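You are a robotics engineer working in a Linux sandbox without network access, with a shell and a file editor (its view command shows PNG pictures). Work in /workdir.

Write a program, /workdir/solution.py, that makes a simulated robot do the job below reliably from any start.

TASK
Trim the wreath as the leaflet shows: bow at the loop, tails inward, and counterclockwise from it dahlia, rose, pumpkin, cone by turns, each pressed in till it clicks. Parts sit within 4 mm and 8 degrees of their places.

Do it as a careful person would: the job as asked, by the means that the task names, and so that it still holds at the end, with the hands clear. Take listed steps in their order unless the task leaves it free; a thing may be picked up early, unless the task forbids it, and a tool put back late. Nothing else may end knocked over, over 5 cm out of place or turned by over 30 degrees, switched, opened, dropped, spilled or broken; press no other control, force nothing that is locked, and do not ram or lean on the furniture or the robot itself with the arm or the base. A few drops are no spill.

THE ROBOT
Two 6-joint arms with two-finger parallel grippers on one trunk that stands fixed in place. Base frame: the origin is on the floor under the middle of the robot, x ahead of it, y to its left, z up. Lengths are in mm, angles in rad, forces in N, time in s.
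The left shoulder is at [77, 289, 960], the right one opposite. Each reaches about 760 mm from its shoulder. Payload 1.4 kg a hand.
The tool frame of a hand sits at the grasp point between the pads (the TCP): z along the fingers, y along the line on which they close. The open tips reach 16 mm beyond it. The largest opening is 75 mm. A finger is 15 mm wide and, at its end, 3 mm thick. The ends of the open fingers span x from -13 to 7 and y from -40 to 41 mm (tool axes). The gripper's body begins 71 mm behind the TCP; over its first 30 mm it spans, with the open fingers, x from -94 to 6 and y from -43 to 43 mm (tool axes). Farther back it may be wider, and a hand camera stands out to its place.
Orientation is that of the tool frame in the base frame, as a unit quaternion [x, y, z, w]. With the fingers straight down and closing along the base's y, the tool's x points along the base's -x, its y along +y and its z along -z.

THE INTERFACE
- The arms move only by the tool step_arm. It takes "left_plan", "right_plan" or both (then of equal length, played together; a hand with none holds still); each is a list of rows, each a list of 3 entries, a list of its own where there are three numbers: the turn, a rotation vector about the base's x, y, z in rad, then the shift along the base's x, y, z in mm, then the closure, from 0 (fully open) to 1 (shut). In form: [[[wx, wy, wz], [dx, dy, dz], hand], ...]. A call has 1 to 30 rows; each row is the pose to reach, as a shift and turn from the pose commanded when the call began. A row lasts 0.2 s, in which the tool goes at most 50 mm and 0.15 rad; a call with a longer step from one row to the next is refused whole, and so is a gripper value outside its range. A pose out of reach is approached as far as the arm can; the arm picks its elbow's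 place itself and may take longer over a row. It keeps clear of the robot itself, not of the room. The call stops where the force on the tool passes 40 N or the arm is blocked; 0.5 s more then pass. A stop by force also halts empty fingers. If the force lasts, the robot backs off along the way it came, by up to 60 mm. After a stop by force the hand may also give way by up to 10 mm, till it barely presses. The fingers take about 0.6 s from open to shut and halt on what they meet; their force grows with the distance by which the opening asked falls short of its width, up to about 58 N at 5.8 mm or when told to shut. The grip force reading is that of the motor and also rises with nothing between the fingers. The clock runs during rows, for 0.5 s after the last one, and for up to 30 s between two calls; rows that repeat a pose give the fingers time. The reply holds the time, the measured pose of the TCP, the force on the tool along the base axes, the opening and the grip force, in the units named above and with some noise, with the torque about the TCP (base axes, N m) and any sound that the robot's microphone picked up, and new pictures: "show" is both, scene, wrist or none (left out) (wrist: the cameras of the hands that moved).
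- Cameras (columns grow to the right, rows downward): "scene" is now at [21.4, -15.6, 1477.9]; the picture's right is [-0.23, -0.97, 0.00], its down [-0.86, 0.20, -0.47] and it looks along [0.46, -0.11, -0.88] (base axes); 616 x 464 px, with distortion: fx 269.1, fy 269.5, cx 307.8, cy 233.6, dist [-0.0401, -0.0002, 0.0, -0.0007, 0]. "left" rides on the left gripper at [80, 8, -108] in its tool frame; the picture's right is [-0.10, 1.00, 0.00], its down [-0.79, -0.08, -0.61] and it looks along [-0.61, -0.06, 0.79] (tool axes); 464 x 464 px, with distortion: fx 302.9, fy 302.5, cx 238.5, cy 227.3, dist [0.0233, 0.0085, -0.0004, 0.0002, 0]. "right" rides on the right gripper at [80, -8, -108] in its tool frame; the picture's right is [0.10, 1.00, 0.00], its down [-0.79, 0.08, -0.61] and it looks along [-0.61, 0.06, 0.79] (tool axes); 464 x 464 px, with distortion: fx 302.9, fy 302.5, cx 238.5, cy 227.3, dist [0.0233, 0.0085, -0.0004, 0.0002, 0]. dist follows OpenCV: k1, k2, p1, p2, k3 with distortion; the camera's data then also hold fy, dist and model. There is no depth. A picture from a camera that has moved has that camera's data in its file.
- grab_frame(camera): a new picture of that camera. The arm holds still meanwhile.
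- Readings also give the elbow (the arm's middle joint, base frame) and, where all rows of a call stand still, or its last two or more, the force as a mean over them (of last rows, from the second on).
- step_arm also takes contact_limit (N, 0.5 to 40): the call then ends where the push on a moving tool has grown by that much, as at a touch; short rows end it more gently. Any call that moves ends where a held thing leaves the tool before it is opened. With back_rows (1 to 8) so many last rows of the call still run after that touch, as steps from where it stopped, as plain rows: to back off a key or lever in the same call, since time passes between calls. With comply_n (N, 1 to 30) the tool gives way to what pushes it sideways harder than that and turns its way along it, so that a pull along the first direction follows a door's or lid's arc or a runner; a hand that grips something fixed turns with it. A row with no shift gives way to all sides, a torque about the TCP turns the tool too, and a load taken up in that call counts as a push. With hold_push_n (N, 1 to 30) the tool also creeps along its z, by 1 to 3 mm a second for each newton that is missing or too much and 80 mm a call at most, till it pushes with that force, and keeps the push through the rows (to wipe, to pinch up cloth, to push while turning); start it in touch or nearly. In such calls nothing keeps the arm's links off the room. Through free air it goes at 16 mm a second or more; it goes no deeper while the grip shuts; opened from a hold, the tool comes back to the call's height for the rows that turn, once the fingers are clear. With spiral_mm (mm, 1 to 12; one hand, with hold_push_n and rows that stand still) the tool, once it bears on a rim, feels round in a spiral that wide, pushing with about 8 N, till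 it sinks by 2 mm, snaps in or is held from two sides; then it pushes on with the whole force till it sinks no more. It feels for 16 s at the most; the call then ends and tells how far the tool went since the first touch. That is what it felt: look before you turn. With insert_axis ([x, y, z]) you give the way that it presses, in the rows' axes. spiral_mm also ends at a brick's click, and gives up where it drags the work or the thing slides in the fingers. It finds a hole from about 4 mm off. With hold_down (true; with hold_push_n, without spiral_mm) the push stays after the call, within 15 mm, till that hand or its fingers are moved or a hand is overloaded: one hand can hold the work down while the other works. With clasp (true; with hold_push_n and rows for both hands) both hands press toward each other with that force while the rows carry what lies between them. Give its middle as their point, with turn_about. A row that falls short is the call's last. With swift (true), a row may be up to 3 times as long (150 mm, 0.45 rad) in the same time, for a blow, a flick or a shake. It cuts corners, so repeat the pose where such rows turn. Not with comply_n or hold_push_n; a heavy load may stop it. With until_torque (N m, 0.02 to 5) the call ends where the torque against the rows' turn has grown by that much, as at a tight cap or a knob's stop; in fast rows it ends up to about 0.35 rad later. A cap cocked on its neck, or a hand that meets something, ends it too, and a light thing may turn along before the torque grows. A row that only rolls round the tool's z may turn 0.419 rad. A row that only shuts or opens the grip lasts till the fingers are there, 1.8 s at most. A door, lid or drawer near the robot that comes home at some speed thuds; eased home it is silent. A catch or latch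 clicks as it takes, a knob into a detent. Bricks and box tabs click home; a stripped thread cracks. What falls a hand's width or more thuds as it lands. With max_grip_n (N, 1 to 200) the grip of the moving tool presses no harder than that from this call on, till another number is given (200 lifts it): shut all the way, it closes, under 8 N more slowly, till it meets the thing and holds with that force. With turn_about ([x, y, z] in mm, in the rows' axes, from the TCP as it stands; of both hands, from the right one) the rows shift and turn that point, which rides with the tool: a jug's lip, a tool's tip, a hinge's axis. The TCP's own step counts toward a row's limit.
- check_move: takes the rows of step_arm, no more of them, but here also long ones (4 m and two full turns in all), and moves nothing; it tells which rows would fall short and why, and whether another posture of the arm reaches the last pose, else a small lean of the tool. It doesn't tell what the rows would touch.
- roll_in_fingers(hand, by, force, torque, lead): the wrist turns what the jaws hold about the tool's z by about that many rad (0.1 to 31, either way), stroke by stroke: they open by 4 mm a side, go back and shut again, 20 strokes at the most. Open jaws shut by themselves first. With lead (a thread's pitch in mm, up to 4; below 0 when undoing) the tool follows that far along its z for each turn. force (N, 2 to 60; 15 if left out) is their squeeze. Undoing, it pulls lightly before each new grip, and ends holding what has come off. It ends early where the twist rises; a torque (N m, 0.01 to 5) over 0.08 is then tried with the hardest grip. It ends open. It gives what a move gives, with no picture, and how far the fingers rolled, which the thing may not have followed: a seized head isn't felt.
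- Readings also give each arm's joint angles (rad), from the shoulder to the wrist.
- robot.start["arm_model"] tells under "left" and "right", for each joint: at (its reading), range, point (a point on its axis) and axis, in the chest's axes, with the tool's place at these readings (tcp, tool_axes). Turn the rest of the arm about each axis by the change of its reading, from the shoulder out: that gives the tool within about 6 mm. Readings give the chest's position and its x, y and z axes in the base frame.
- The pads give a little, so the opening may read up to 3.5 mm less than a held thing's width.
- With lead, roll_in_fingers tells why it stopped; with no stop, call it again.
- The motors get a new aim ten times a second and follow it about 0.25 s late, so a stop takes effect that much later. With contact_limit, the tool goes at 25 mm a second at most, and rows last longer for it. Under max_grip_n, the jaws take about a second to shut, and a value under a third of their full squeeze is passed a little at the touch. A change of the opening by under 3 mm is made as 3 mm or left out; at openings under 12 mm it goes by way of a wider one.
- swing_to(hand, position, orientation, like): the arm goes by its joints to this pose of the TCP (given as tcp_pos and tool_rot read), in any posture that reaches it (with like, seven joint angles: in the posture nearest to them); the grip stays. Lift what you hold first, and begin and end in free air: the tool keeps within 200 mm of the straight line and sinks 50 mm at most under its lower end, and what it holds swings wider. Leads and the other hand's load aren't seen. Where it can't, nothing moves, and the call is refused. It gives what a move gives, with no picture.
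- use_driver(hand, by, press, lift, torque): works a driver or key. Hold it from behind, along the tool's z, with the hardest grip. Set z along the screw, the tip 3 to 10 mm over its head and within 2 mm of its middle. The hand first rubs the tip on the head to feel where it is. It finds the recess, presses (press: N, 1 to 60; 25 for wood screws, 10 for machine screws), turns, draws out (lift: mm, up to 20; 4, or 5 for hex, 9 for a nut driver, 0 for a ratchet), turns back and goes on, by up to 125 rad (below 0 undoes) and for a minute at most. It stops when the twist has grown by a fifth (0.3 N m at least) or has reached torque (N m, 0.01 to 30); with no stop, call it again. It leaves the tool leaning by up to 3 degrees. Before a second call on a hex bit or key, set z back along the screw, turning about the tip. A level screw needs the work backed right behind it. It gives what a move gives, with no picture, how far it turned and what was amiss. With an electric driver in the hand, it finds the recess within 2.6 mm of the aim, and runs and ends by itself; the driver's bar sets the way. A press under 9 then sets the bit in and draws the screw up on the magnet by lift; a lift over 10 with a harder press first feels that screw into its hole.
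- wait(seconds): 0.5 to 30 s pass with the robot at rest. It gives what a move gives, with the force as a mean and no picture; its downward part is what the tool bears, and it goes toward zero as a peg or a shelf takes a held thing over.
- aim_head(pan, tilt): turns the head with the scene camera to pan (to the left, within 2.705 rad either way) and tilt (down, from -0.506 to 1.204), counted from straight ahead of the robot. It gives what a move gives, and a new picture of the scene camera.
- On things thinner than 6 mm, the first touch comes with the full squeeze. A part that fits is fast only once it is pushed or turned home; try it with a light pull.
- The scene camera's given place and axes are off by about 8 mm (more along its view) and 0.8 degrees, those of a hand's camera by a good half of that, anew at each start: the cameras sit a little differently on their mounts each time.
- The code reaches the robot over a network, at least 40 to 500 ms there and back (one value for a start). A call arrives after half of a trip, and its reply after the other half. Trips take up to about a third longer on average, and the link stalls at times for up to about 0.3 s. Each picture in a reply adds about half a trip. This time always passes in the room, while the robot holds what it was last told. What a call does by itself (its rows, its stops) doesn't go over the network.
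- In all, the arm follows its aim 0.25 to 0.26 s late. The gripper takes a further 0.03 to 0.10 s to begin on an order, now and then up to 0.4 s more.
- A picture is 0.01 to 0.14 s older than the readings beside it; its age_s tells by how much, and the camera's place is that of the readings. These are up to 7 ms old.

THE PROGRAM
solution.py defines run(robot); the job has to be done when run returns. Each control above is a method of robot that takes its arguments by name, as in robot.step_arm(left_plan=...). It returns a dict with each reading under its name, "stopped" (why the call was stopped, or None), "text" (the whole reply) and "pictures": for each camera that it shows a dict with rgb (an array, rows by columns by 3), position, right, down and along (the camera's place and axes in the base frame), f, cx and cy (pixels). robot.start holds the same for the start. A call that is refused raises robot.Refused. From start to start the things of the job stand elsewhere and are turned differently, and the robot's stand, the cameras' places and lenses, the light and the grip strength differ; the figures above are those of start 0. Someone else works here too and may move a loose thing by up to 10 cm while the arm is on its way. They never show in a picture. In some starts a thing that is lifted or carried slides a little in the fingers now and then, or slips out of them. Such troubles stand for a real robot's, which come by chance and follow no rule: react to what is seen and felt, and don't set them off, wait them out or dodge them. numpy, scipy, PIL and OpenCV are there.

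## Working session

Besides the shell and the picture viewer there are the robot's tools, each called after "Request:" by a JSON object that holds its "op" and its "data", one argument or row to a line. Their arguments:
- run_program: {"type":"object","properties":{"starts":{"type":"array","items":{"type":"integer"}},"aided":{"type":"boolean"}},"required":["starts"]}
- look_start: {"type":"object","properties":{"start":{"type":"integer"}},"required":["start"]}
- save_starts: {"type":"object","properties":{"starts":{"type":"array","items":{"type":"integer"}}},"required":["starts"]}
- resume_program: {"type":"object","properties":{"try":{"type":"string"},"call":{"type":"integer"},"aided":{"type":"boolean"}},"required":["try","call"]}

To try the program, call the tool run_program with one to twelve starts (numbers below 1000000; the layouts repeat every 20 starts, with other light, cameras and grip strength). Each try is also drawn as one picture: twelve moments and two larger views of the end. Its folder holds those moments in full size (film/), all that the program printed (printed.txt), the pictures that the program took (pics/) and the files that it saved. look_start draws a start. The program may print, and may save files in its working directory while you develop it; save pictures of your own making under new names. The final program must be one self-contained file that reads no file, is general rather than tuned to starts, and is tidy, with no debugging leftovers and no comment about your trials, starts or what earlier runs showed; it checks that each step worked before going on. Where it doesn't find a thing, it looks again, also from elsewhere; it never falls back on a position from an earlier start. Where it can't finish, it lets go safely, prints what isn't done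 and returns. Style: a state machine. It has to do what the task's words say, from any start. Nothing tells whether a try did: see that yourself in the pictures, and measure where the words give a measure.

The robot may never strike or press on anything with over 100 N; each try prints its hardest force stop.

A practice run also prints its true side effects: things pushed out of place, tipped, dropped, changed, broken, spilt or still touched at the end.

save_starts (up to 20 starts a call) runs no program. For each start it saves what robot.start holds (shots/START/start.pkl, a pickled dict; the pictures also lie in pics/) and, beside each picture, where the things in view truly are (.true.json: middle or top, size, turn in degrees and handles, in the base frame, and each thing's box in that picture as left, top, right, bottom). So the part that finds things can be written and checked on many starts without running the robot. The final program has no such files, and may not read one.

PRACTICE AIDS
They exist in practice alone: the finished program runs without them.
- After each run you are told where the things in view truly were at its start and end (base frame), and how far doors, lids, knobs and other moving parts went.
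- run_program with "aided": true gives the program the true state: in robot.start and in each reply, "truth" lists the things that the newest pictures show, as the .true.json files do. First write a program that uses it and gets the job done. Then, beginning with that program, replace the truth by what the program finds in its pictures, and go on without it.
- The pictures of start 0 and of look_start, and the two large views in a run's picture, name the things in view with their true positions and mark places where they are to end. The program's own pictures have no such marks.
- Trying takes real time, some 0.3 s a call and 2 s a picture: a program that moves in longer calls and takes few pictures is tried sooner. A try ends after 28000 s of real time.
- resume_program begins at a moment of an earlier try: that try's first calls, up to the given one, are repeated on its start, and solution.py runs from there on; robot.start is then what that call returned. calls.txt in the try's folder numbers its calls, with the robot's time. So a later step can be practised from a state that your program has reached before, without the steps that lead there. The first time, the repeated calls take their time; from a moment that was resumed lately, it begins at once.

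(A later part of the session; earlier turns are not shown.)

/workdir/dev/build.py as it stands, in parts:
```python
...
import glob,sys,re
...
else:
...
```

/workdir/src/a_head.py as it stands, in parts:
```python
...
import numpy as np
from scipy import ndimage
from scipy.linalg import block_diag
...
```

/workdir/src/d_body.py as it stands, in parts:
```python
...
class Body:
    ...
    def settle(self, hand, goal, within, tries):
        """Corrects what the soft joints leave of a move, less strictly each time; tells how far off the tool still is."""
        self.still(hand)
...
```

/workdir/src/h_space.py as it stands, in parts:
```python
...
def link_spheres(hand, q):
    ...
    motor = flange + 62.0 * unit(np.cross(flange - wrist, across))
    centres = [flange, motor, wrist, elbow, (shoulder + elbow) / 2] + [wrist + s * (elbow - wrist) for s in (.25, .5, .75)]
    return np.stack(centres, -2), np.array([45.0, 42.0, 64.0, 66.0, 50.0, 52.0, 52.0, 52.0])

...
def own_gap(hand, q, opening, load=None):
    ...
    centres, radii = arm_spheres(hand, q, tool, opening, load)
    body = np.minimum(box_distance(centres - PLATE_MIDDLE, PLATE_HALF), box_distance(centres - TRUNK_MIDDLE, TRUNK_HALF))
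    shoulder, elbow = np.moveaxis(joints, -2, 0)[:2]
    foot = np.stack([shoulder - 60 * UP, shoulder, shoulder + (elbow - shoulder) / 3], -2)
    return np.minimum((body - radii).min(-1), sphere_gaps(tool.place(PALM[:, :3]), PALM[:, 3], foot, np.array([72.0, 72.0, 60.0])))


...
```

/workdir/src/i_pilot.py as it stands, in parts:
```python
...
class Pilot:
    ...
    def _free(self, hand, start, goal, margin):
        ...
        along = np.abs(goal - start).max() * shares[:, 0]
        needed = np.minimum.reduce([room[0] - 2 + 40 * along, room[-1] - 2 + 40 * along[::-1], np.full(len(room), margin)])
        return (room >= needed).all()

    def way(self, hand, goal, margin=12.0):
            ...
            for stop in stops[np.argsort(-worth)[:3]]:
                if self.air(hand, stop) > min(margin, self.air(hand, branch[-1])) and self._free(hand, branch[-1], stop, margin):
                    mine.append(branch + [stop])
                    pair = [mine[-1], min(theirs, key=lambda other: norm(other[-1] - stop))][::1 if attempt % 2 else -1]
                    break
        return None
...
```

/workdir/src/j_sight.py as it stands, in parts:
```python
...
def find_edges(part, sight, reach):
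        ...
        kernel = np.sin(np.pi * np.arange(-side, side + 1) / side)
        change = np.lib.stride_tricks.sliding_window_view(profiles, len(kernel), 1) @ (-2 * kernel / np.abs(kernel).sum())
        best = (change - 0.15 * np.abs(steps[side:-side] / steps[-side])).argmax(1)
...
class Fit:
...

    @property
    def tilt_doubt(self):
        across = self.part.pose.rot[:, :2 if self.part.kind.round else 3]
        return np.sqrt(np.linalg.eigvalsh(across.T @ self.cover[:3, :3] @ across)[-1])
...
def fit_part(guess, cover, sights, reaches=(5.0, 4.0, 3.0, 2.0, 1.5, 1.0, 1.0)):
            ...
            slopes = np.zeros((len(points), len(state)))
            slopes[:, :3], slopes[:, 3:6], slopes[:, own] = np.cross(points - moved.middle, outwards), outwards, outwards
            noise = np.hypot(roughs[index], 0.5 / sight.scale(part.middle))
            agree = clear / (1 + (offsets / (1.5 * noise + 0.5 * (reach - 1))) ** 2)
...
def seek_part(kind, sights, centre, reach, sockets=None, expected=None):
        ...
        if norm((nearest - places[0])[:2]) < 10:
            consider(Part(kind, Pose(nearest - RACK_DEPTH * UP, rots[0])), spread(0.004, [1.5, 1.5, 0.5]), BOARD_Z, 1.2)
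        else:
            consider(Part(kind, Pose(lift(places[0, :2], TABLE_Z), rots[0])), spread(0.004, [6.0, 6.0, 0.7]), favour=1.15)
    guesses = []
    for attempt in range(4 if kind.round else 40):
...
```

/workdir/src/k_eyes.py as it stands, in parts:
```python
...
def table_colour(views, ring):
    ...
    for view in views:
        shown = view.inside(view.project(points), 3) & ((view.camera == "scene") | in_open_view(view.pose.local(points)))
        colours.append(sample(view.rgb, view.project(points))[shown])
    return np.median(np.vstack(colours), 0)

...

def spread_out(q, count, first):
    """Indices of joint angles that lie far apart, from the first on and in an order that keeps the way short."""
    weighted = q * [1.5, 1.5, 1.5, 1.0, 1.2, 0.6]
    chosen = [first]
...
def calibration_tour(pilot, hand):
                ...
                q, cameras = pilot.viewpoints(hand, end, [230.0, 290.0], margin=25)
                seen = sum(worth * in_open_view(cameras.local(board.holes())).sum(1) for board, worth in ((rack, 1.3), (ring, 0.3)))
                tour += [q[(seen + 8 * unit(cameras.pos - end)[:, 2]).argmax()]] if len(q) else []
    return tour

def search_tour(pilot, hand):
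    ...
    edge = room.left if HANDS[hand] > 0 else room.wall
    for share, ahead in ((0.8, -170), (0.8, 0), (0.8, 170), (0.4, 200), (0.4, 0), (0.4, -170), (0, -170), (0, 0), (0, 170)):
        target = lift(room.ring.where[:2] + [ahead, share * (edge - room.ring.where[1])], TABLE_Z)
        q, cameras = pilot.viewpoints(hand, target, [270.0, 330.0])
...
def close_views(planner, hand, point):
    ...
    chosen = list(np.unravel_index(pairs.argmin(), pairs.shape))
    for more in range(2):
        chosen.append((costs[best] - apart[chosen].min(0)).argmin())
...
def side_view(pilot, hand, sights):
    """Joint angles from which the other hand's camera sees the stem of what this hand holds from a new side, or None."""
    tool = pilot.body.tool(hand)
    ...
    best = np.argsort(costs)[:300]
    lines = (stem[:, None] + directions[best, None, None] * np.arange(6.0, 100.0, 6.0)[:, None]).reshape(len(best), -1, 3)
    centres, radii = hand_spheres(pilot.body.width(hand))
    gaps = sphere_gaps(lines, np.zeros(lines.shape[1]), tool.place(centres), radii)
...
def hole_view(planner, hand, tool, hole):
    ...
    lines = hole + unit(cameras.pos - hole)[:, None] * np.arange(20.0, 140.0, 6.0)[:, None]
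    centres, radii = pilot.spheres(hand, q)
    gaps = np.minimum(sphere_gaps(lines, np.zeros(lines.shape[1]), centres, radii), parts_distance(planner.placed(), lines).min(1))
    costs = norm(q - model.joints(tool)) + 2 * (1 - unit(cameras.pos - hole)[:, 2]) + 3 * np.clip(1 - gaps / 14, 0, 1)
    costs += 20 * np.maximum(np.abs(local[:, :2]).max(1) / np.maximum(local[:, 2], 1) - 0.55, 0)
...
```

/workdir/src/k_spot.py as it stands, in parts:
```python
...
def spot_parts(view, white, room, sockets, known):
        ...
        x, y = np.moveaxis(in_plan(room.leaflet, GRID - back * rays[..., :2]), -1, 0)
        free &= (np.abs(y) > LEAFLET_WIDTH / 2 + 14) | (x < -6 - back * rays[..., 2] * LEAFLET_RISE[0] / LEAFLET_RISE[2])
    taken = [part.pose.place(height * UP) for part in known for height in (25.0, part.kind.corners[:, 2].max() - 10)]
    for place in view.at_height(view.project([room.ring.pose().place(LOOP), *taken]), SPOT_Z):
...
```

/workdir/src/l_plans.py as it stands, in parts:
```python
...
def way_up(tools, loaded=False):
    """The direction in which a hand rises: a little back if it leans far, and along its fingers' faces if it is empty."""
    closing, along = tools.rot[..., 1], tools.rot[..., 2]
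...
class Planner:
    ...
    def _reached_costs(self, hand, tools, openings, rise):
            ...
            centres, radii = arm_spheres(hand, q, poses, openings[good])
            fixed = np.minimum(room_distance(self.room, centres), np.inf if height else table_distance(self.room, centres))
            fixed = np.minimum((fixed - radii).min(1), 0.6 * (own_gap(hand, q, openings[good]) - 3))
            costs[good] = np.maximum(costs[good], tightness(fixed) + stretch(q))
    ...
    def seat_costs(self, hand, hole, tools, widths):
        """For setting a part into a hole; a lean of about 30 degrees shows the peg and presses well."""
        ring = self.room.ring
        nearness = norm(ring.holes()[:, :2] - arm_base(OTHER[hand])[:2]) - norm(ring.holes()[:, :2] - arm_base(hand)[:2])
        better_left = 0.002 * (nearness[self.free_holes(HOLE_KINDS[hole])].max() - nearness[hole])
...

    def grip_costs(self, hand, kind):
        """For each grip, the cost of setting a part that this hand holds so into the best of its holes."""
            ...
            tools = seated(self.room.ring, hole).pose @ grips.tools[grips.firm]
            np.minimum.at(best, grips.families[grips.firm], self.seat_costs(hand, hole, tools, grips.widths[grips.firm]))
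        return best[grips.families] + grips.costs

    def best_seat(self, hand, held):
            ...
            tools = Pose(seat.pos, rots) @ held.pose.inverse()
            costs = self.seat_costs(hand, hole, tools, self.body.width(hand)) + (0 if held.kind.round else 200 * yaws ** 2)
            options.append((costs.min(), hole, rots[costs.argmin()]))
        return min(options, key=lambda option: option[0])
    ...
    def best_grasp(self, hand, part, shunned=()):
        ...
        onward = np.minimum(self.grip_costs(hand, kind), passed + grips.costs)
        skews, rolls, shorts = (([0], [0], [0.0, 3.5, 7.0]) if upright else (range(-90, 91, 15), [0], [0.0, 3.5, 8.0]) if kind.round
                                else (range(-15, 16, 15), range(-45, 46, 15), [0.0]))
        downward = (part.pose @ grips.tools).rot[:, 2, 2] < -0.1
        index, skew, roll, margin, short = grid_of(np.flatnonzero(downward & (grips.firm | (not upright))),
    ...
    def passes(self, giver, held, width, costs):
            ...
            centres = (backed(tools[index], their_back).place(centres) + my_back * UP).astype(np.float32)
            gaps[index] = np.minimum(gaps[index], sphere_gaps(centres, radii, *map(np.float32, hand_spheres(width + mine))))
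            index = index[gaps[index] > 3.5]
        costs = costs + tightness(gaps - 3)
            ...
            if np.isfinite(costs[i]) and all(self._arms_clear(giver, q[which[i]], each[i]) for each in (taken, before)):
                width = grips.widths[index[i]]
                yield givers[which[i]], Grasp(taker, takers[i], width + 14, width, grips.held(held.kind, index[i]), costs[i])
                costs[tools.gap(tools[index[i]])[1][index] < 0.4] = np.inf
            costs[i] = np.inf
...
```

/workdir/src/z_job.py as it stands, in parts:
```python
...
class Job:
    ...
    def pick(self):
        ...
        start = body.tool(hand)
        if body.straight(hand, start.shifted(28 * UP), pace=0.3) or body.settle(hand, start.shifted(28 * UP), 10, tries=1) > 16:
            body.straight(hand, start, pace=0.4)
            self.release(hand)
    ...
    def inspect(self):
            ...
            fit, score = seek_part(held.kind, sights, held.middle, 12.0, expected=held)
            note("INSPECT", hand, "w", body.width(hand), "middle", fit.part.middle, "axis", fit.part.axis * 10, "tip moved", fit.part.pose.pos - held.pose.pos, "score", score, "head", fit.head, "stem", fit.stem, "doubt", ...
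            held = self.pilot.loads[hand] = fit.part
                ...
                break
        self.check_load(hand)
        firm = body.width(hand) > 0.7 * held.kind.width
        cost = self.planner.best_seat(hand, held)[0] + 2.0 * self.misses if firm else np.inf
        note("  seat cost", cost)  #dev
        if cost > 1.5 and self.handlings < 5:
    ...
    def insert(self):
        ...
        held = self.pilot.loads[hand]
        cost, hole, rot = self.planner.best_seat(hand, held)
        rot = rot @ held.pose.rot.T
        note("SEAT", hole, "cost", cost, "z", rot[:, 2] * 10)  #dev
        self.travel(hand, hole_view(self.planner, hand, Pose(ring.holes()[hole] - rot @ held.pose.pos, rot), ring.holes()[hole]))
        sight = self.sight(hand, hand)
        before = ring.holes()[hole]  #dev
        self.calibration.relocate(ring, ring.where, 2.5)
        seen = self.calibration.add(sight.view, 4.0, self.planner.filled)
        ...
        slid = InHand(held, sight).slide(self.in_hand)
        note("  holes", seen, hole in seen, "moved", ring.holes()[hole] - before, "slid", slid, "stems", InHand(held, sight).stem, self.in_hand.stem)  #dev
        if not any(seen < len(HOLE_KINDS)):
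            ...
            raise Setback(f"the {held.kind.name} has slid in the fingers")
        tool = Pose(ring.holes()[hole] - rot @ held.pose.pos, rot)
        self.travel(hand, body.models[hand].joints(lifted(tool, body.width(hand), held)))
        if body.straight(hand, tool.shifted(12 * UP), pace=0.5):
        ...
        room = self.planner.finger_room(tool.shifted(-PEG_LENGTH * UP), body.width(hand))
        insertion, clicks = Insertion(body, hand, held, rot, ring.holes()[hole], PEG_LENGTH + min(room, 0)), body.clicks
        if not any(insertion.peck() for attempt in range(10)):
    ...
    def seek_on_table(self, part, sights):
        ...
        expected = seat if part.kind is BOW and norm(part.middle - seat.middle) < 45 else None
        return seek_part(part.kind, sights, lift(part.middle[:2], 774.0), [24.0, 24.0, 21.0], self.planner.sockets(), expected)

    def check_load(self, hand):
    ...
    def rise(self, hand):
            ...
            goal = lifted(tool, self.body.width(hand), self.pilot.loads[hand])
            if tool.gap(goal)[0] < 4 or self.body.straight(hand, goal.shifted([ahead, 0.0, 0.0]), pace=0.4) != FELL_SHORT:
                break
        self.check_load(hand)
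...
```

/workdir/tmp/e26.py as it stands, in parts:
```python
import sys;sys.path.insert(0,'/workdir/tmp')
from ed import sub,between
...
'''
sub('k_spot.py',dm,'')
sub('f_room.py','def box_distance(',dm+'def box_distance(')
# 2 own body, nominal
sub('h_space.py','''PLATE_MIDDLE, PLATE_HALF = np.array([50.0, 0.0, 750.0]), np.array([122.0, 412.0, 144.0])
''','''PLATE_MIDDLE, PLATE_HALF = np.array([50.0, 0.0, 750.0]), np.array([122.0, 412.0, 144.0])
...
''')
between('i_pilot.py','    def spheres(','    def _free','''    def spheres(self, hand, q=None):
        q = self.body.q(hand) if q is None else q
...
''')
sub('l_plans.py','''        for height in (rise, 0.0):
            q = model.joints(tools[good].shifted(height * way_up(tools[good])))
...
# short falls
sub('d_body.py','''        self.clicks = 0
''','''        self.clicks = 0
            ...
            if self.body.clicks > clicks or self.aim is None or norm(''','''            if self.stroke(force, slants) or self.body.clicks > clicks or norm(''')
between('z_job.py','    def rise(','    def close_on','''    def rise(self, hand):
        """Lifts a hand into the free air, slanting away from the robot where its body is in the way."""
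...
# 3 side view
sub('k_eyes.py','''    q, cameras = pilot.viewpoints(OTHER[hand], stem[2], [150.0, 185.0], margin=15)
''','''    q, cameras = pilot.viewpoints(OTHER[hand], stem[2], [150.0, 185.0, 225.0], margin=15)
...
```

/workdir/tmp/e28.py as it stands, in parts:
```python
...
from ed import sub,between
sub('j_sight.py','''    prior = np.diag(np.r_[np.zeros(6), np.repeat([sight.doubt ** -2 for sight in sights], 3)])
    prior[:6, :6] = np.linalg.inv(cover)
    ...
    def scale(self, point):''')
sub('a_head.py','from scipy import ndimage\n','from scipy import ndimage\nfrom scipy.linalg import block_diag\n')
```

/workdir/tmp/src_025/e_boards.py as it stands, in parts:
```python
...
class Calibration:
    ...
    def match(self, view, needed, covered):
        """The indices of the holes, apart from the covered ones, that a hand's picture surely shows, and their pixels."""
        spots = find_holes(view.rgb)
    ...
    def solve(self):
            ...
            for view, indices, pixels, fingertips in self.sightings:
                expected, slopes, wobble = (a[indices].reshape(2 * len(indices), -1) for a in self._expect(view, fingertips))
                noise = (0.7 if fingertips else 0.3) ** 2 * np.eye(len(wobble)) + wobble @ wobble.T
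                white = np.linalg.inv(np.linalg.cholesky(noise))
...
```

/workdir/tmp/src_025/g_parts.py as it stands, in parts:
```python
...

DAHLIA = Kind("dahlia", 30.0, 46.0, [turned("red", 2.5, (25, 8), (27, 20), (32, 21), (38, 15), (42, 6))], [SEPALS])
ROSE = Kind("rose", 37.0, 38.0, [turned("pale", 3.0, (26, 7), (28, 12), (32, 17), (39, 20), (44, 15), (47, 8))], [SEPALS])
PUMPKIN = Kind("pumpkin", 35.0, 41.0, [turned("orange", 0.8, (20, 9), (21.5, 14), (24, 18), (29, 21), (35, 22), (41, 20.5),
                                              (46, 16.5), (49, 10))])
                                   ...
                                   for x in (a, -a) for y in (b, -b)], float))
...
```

```bash
cd /workdir; cp -r src tmp/src_025b; cat > tmp/e27.py <<'EOF'
import sys;sys.path.insert(0,'/workdir/tmp')
from ed import sub,between
sub('d_body.py','"""Corrects what the soft joints leave of a move, less strictly each time; tells how far off the tool still is."""','"""Corrects what the soft joints leave of a move, less strictly each time; tells how far off the tool is."""')
sub('e_boards.py','"""The indices of the holes, apart from the covered ones, that a hand\'s picture surely shows, and their pixels."""','"""The indices of the uncovered holes that a hand\'s picture surely shows, and their pixels."""')
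sub('e_boards.py','''                expected, slopes, wobble = (a[indices].reshape(2 * len(indices), -1) for a in self._expect(view, fingertips))
''','''                expected, slopes, wobble = (values[indices].reshape(2 * len(indices), -1)
                                            for values in self._expect(view, fingertips))
''')
between('g_parts.py','DAHLIA = Kind','KNOT =','''DAHLIA = Kind("dahlia", 30.0, 46.0, [turned("red", 2.5, (25, 8), (27, 20), (32, 21), (38, 15), (42, 6))], [SEPALS])
ROSE = Kind("rose", 37.0, 38.0,
            [turned("pale", 3.0, (26, 7), (28, 12), (32, 17), (39, 20), (44, 15), (47, 8))], [SEPALS])
PUMPKIN = Kind("pumpkin", 35.0, 41.0,
               [turned("orange", 0.8, (20, 9), (21.5, 14), (24, 18), (29, 21), (35, 22), (41, 20.5), (46, 16.5),
                       (49, 10))])
CONE = Kind("cone", 42.0, 41.0,
            [turned("brown", 2.0, (21, 9), (27, 16), (36, 19.5), (48, 19), (58, 15), (66, 9), (70, 3))])
''')
sub('h_space.py','''    centres = [flange, motor, wrist, elbow, (shoulder + elbow) / 2] + [wrist + s * (elbow - wrist) for s in (.25, .5, .75)]
''','''    forearm = [wrist + share * (elbow - wrist) for share in (0.25, 0.5, 0.75)]
    centres = [flange, motor, wrist, elbow, (shoulder + elbow) / 2, *forearm]
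''')
sub('h_space.py','''    body = np.minimum(box_distance(centres - PLATE_MIDDLE, PLATE_HALF), box_distance(centres - TRUNK_MIDDLE, TRUNK_HALF))
''','''    plate, trunk = box_distance(centres - PLATE_MIDDLE, PLATE_HALF), box_distance(centres - TRUNK_MIDDLE, TRUNK_HALF)
''')
sub('h_space.py','''    return np.minimum((body - radii).min(-1), sphere_gaps(tool.place(PALM[:, :3]), PALM[:, 3], foot, np.array([72.0, 72.0, 60.0])))
''','''    to_foot = sphere_gaps(tool.place(PALM[:, :3]), PALM[:, 3], foot, np.array([72.0, 72.0, 60.0]))
    return np.minimum((np.minimum(plate, trunk) - radii).min(-1), to_foot)
''')
sub('i_pilot.py','''        needed = np.minimum.reduce([room[0] - 2 + 40 * along, room[-1] - 2 + 40 * along[::-1], np.full(len(room), margin)])
        return (room >= needed).all()
''','''        needed = np.minimum(room[0] + 40 * along, room[-1] + 40 * along[::-1]) - 2
        return (room >= np.minimum(needed, margin)).all()
''')
sub('i_pilot.py','''                if self.air(hand, stop) > min(margin, self.air(hand, branch[-1])) and self._free(hand, branch[-1], stop, margin):
                    mine.append(branch + [stop])
                    pair = [mine[-1], min(theirs, key=lambda other: norm(other[-1] - stop))][::1 if attempt % 2 else -1]
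''','''                roomy = self.air(hand, stop) > min(margin, self.air(hand, branch[-1]))
                if roomy and self._free(hand, branch[-1], stop, margin):
                    mine.append(branch + [stop])
                    nearest = min(theirs, key=lambda other: norm(other[-1] - stop))
                    pair = [mine[-1], nearest] if attempt % 2 else [nearest, mine[-1]]
''')
sub('a_head.py','from scipy import ndimage','from numpy.lib.stride_tricks import sliding_window_view\nfrom scipy import ndimage')
sub('j_sight.py','np.lib.stride_tricks.sliding_window_view','sliding_window_view',2)
sub('j_sight.py','''            slopes[:, :3], slopes[:, 3:6], slopes[:, own] = np.cross(points - moved.middle, outwards), outwards, outwards
''','''            slopes[:, :3] = np.cross(points - moved.middle, outwards)
            slopes[:, 3:6] = slopes[:, own] = outwards
''')
sub('j_sight.py','''            consider(Part(kind, Pose(nearest - RACK_DEPTH * UP, rots[0])), spread(0.004, [1.5, 1.5, 0.5]), BOARD_Z, 1.2)
        else:
            consider(Part(kind, Pose(lift(places[0, :2], TABLE_Z), rots[0])), spread(0.004, [6.0, 6.0, 0.7]), favour=1.15)
''','''            standing = Part(kind, Pose(nearest - RACK_DEPTH * UP, rots[0]))
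            consider(standing, spread(0.004, [1.5, 1.5, 0.5]), floor=BOARD_Z, favour=1.2)
        else:
            standing = Part(kind, Pose(lift(places[0, :2], TABLE_Z), rots[0]))
            consider(standing, spread(0.004, [6.0, 6.0, 0.7]), favour=1.15)
''')
between('j_sight.py','\n    @property\n    def place_doubt','\n\ndef spread','')
sub('k_eyes.py','''        shown = view.inside(view.project(points), 3) & ((view.camera == "scene") | in_open_view(view.pose.local(points)))
        colours.append(sample(view.rgb, view.project(points))[shown])
''','''        pixels = view.project(points)
        shown = view.inside(pixels, 3) & ((view.camera == "scene") | in_open_view(view.pose.local(points)))
        colours.append(sample(view.rgb, pixels)[shown])
''')
sub('k_eyes.py','''                seen = sum(worth * in_open_view(cameras.local(board.holes())).sum(1) for board, worth in ((rack, 1.3), (ring, 0.3)))
''','''                seen = sum(worth * in_open_view(cameras.local(board.holes())).sum(1)
                           for board, worth in ((rack, 1.3), (ring, 0.3)))
''')
sub('k_eyes.py','''(0.4, 0), (0.4, -170), (0, -170), (0, 0), (0, 170)):''','''(0.4, 0), (0.4, -170),
                         (0, -170), (0, 0), (0, 170)):''')
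sub('k_eyes.py','"""Joint angles from which the other hand\'s camera sees the stem of what this hand holds from a new side, or None."""','"""Joint angles from which the other hand\'s camera sees the stem of a held part from a new side, or None."""')
sub('k_eyes.py','''    lines = (stem[:, None] + directions[best, None, None] * np.arange(6.0, 100.0, 6.0)[:, None]).reshape(len(best), -1, 3)
''','''    lines = stem[:, None] + directions[best, None, None] * np.arange(6.0, 100.0, 6.0)[:, None]
    lines = lines.reshape(len(best), -1, 3)
''')
sub('k_eyes.py','''    centres, radii = pilot.spheres(hand, q)
    gaps = np.minimum(sphere_gaps(lines, np.zeros(lines.shape[1]), centres, radii), parts_distance(planner.placed(), lines).min(1))
''','''    gaps = np.minimum(sphere_gaps(lines, np.zeros(lines.shape[1]), *pilot.spheres(hand, q)),
                      parts_distance(planner.placed(), lines).min(1))
''')
sub('k_eyes.py','for more in range(2)','for _ in range(2)')
sub('k_spot.py','''        free &= (np.abs(y) > LEAFLET_WIDTH / 2 + 14) | (x < -6 - back * rays[..., 2] * LEAFLET_RISE[0] / LEAFLET_RISE[2])
''','''        sheet = -back * rays[..., 2] * LEAFLET_RISE[0] / LEAFLET_RISE[2]
        free &= (np.abs(y) > LEAFLET_WIDTH / 2 + 14) | (x < sheet - 6)
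''')
sub('l_plans.py','"""The direction in which a hand rises: a little back if it leans far, and along its fingers\' faces if it is empty."""','"""The way in which a hand rises: a little back if it leans far, and along its fingers\' faces if it is empty."""')
sub('l_plans.py','''            fixed = np.minimum(room_distance(self.room, centres), np.inf if height else table_distance(self.room, centres))
''','''            fixed = room_distance(self.room, centres)
            if not height:
                fixed = np.minimum(fixed, table_distance(self.room, centres))
''')
between('l_plans.py','        ring = self.room.ring\n        nearness','    def grip_costs','''        holes = self.room.ring.holes()[:, :2]
        nearness = norm(holes - arm_base(OTHER[hand])[:2]) - norm(holes - arm_base(hand)[:2])
        better_left = min(0.002 * (nearness[self.free_holes(HOLE_KINDS[hole])].max() - nearness[hole]), 0.5)
        lean = np.arctan2(-tools.rot[:, 2, 0], -tools.rot[:, 2, 2])
        cramped = np.minimum(tightness(self.finger_room(tools, widths) - 1), 0.5)
        awkward = (lean - rad(28)) ** 2 + 1.5 * soft(-lean - rad(12), rad(20))
        return self.pose_costs(hand, tools.shifted(5 * UP), widths + 8, 92.0) + better_left + awkward + cramped

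    @staticmethod
    def finger_room(tools, widths):
        """How far the fingertips stay above the ring."""
        x, y, z = np.moveaxis(tools.rot[..., 2, :], -1, 0)
        return tools.pos[..., 2] - 6 * np.abs(x) - (widths / 2 + 2.5) * np.abs(y) + 16 * z - BOARD_Z

''')
sub('l_plans.py','''            np.minimum.at(best, grips.families[grips.firm], self.seat_costs(hand, hole, tools, grips.widths[grips.firm]))
''','''            costs = self.seat_costs(hand, hole, tools, grips.widths[grips.firm])
            np.minimum.at(best, grips.families[grips.firm], costs)
''')
sub('l_plans.py','''            costs = self.seat_costs(hand, hole, tools, self.body.width(hand)) + (0 if held.kind.round else 200 * yaws ** 2)
''','''            askew = 0 if held.kind.round else 200 * yaws ** 2
            costs = self.seat_costs(hand, hole, tools, self.body.width(hand)) + askew
''')
between('l_plans.py','        skews, rolls, shorts = ((','        downward =','''        if upright:
            skews, rolls, shorts = [0], [0], [0.0, 3.5, 7.0]
        elif kind.round:
            skews, rolls, shorts = range(-90, 91, 15), [0], [0.0, 3.5, 8.0]
        else:
            skews, rolls, shorts = range(-15, 16, 15), range(-45, 46, 15), [0.0]
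''')
sub('l_plans.py','''            gaps[index] = np.minimum(gaps[index], sphere_gaps(centres, radii, *map(np.float32, hand_spheres(width + mine))))
''','''            giving = map(np.float32, hand_spheres(width + mine))
            gaps[index] = np.minimum(gaps[index], sphere_gaps(centres, radii, *giving))
''')
sub('l_plans.py','''                width = grips.widths[index[i]]
                yield givers[which[i]], Grasp(taker, takers[i], width + 14, width, grips.held(held.kind, index[i]), costs[i])
''','''                width, then_held = grips.widths[index[i]], grips.held(held.kind, index[i])
                yield givers[which[i]], Grasp(taker, takers[i], width + 14, width, then_held, costs[i])
''')
sub('z_job.py','''        if body.straight(hand, start.shifted(28 * UP), pace=0.3) or body.settle(hand, start.shifted(28 * UP), 10, tries=1) > 16:
''','''        drawn = start.shifted(28 * UP)
        if body.straight(hand, drawn, pace=0.3) or body.settle(hand, drawn, 10, tries=1) > 16:
''')
sub('z_job.py','''        cost, hole, rot = self.planner.best_seat(hand, held)
''','''        _, hole, rot = self.planner.best_seat(hand, held)
''')
sub('z_job.py','note("SEAT", hole, "cost", cost,','note("SEAT", hole, "cost", _,')
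sub('z_job.py','''        self.travel(hand, hole_view(self.planner, hand, Pose(ring.holes()[hole] - rot @ held.pose.pos, rot), ring.holes()[hole]))
''','''        place = ring.holes()[hole]
        self.travel(hand, hole_view(self.planner, hand, Pose(place - rot @ held.pose.pos, rot), place))
''')
sub('z_job.py','''        before = ring.holes()[hole]  #dev
''','')
sub('z_job.py','ring.holes()[hole] - before,','ring.holes()[hole] - place,')
sub('z_job.py','''        tool = Pose(ring.holes()[hole] - rot @ held.pose.pos, rot)
''','''        place = ring.holes()[hole]
        tool = Pose(place - rot @ held.pose.pos, rot)
''')
sub('z_job.py','Insertion(body, hand, held, rot, ring.holes()[hole], PEG','Insertion(body, hand, held, rot, place, PEG')
sub('z_job.py','''        return seek_part(part.kind, sights, lift(part.middle[:2], 774.0), [24.0, 24.0, 21.0], self.planner.sockets(), expected)
''','''        centre = lift(part.middle[:2], TABLE_Z + 34)
        return seek_part(part.kind, sights, centre, [24.0, 24.0, 21.0], self.planner.sockets(), expected)
''')
sub('z_job.py','''            if tool.gap(goal)[0] < 4 or self.body.straight(hand, goal.shifted([ahead, 0.0, 0.0]), pace=0.4) != FELL_SHORT:
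''','''            if tool.gap(goal)[0] < 4 or self.body.straight(hand, goal.shifted([ahead, 0, 0]), pace=0.4) != FELL_SHORT:
''')
sub('z_job.py',', np.degrees(fit.tilt_doubt), fit.place_doubt)',', np.degrees(fit.tilt_doubt), 0.0)')
sub('z_job.py','''        self.check_load(hand)
        firm =''','''        self.check_load(hand)
        if score < 0:
            raise Setback(f"the {held.kind.name} doesn't show in the fingers")
        firm =''')
EOF
python3 tmp/e27.py; awk 'length>120 && !/#dev$/ {print FILENAME":"FNR": "$0}' src/*.py; sed -n 135,155p src/j_sight.py; python3 dev/build.py final; python3 -c "import solution"; grep -n -A60 "SETBACK the bow didn't" runs/025_start30/dev.txt | grep -v "#" | cut -c1-200;  grep -n -B110 "SETBACK the bow didn't" runs/025_start30/dev.txt | grep -v "#" | cut -c1-200
```

```text
@dataclass
class Fit:
    """A part fitted to pictures: the covariance of its turn and shift, and how much of its head and stem was seen."""
    part: Part
    cover: np.ndarray
    head: float
    stem: float

    @property
    def tilt_doubt(self):
        across = self.part.pose.rot[:, :2 if self.part.kind.round else 3]
        return np.sqrt(np.linalg.eigvalsh(across.T @ self.cover[:3, :3] @ across)[-1])


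def spread(angle, shift):
    return np.diag(np.r_[np.broadcast_to(angle, 3), np.broadcast_to(shift, 3)] ** 2)


def fit_part(guess, cover, sights, reaches=(5.0, 4.0, 3.0, 2.0, 1.5, 1.0, 1.0)):
    """Moves a part from a guess, which may be off by this covariance, till its edges lie on those in the pictures."""
    prior = np.linalg.inv(block_diag(cover, *(sight.leeway(guess.middle) for sight in sights)))
1738:SETBACK the bow didn't find its hole 
1755-INSPECT right w 36.30 middle [ 23.  -14.  -19.4] axis [-6.8 -2.  -7. ] tip moved [-0.   0.3 -0.1] score 1487.28 head 0.65 stem 29.21 doubt 0.34 0.51
1761-INSPECT right w 36.30 middle [ 23.  -14.  -19.2] axis [-6.9 -2.  -7. ] tip moved [ 0.1 -0.   0.1] score 1963.93 head 0.62 stem 83.13 doubt 0.29 0.48
1762-  seat cost 5.51
1764-PASS right cost 2.86 width 15.00 axis in taker [-5.7  0.   8.2] giver z [ 0.9  7.6 -6.4] taker z [ 3.9 -7.6 -5.2]
1779-  giver pushed 0.17
1796-INSPECT left w 14.40 middle [-15.1   0.2  29.4] axis [-5.8  0.   8.1] tip moved [-3.5  0.4  2.4] score 2130.92 head 0.60 stem 34.57 doubt 0.38 0.66
1797-  seat cost inf
1635-EXAMINE bow right [ 667.6 -301.4  771.1] tilt 1.92 score 3340.51 head 0.81 stem 10.96 true None
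1637-GRASP right cost 3.00 [ 680.7 -272.   773.2] z [ 6.6  3.3 -6.7] open 57.00 axis in hand [-7.  -1.9 -6.9]
1643-  last look 1831.33
1664-INSPECT right w 36.60 middle [ 22.8 -14.4 -19.1] axis [-6.9 -2.  -6.9] tip moved [ 1.5  0.3 -1.1] score 1499.69 head 0.63 stem 31.33 doubt 0.34 0.51
1665-  seat cost 3.73
1670-SEAT 0 cost 3.73 z [ 4.   6.  -6.9]
1675-  holes [ 0 21] True moved [-0.2 -2.5  0. ] slid 0.33 stems 22.17 13.67
1684-PECK [-1.   1.9  2.8] [-2.1  2.3  0.4] surface 0.00 [-0.8 -0.1  4.9]
1688-PECK [-0.9 -0.9  2.3] [-1.4 -0.9  0.7] surface 0.42 [-0.6 -1.2  3.3]
1694-PECK [0.4 0.2 2.7] [-0.9  1.3  0.8] surface 0.55 [-0.5 -1.9  6.2]
1698-PECK [ 0.5 -0.4  3.1] [-0.2  0.4  0.4] surface 0.68 [0.7 0.1 4.9]
1704-PECK [ 0.9 -0.7  2.4] [-0.2 -0.4  0.5] surface 0.55 [-0.9 -1.8  5.7]
1710-PECK [0.5 2.8 3.4] [-0.9  3.5  0.9] surface 0.50 [-1.3 -2.4  5.7]
1716-PECK [ 2.9 -0.4  4.1] [ 4.5 -0.9 -1.4] surface 0.59 [-0.4  0.6  4.2]
1722-  partly [-0.6 -2.4  0.5] [0.5 0.1 1.5]
1724-PECK [ 0.5 -2.   4.1] [-1.4 -1.9 -0.5] surface 0.50 [0.8 1.3 3.5]
1730-PECK [1.3 2.3 4.1] [3.  5.  2.3] surface 0.46 [-3.  -3.3  7.5]
1736-PECK [2.9 0.9 2.5] [1.7 2.  0.1] surface 0.50 [-1.4 -0.8  6. ]
1738:SETBACK the bow didn't find its hole 
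```

```bash
cd /workdir; sed -n '1797,$p' runs/025_start30/dev.txt | grep -v "   #" | cut -c1-200; for r in runs/025_start*; do echo $r $(sed -n '/EXAMINE bow/,$p' $r/dev.txt | grep -E "^(GRASP|PASS|SEAT|DONE|SET|TAMP|SILENT)" | awk '{ if ($1=="GRASP") printf "G%s%s ",substr($2,1,1),$4; else if ($1=="PASS") printf "P%s(w%d) ",$4,$6; else if ($1=="SEAT") printf "S%s ",$4; else if ($1=="DONE"||$1=="SET") printf "%s:%s ",$1,$4; else printf "%s ",$1}'); done
```

```text
  seat cost inf
== hand_over #1431 t 2352.60 cpu 140 mb 213 12:50:51
PASS left cost 1.31 width 53.00 axis in taker [-7.1  0.  -7.1] giver z [ 7.2 -6.  -3.4] taker z [ 1.5  8.4 -5.1]
  giver pushed 0.25
== inspect #1448 t 2384.10 cpu 141 mb 213 12:51:36
INSPECT right w 52.50 middle [-34.    0.8  32.8] axis [-7.   0.2 -7.1] tip moved [0.8 0.2 2. ] score 1249.98 head 0.47 stem 72.41 doubt 0.36 1.00
  seat cost 0.86
== insert #1461 t 2406.90 cpu 143 mb 213 12:52:10
SEAT 0 cost 0.86 z [ 7.   0.4 -7.1]
  holes [0] True moved [ 0.8 -1.6  0. ] slid 0.10 stems 32.07 32.65
PECK [ 0.2 -0.2  1.9] [-0.5  0.1 -9.2] surface 0.00 [1.5 0.3 0.9]
  lowered [  1.3   0.1 -13.4] of 14.00
SET 0 pecks 1 room 2.31 tip [  1.3   0.1 -13.4]
== examine #1477 t 2431.60 cpu 143 mb 213 12:52:45
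EXAMINE bow right [598.5 -33.5 777.6] tilt 0.21 score 3379.35 head 0.69 stem 2.01 true None
== press_home #1496 t 2462.40 cpu 148 mb 213 12:53:21
TAMP right [598.5 -33.5 787.1] z [ 5.6  3.2 -7.7]
PRESS 22.00 slant 0.00 lag 186.85 [0.3 0.2 0.1] [-0.8 -0.4  3. ]
DONE 0
== choose #1506 t 2483.30 cpu 148 mb 213 12:53:47
runs/025_start0 Gr1.96 P0.47(w21) S0.44 DONE:2
runs/025_start12 Gr1.35 S0.92 SET:1 TAMP DONE:
runs/025_start15 Gr2.77 P1.95(w53) S1.03 SET:1 TAMP DONE:
runs/025_start16 Gr2.62 P3.08(w15) P1.98(w53) S0.93 SET:3 Gl3.58 P2.66(w15) P1.31(w53) S0.84 SET:1 TAMP DONE:
runs/025_start18 Gr2.09 P2.81(w15) P1.30(w53) S0.85 SET:1 TAMP DONE:
runs/025_start19 Gr1.52 P1.42(w37) P0.12(w21) S0.05 DONE:1
runs/025_start25 Gr3.17 P1.74(w53) S1.04 SET:1 TAMP DONE:
runs/025_start30 Gr3.00 S3.73 SETBACK P2.86(w15) P1.31(w53) S0.86 SET:1 TAMP DONE:
runs/025_start33 Gr3.60 P2.64(w15) P1.36(w53) S0.90 SET:4 TAMP DONE:
runs/025_start34 Gr2.64 P2.93(w15) P1.66(w53) S0.95 SET:1 TAMP DONE:
runs/025_start4 Gr2.47 P2.65(w15) P1.30(w53) S0.81 SET:1 TAMP DONE:
runs/025_start9 Gr2.63 S0.98 SET:1 TAMP DONE:
```

```bash
cd /workdir; rm -f STOP; python3 dev/build.py dev; rm -rf tmp/src_026; cp -r src tmp/src_026; python3 dev/bench.py pumpkin 025_start12 2>&1 | tail -8; df -h /workdir | tail -1
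```

```text
025_start12 pumpkin [ 723. -232.] t57 Gr2.2 w41 seat 1.0 (1s) 
025_start12 pumpkin [ 629. -202.] t57 Gr0.7 w41 seat 0.2 (0s) 
025_start12 pumpkin [ 628. -202.] t57 Gr1.2 w41 P1.6 w15 P0.3 w41 seat 0.2 (2s) 
025_start12 pumpkin [ 615. -208.] t57 Gr1.0 w41 seat 0.3 (0s) 
025_start12 pumpkin [ 722. -231.] t56 Gr1.7 w41 seat 1.7 (1s) 
025_start12 pumpkin [ 706. -232.] t56 Gr1.6 w41 seat 0.2 (1s) 
025_start12 pumpkin [ 499. -300.] t55 Gr2.0 w41 seat 1.0 (1s) 
mb 189
/dev/vda        252G   11G   71G  14% /
```

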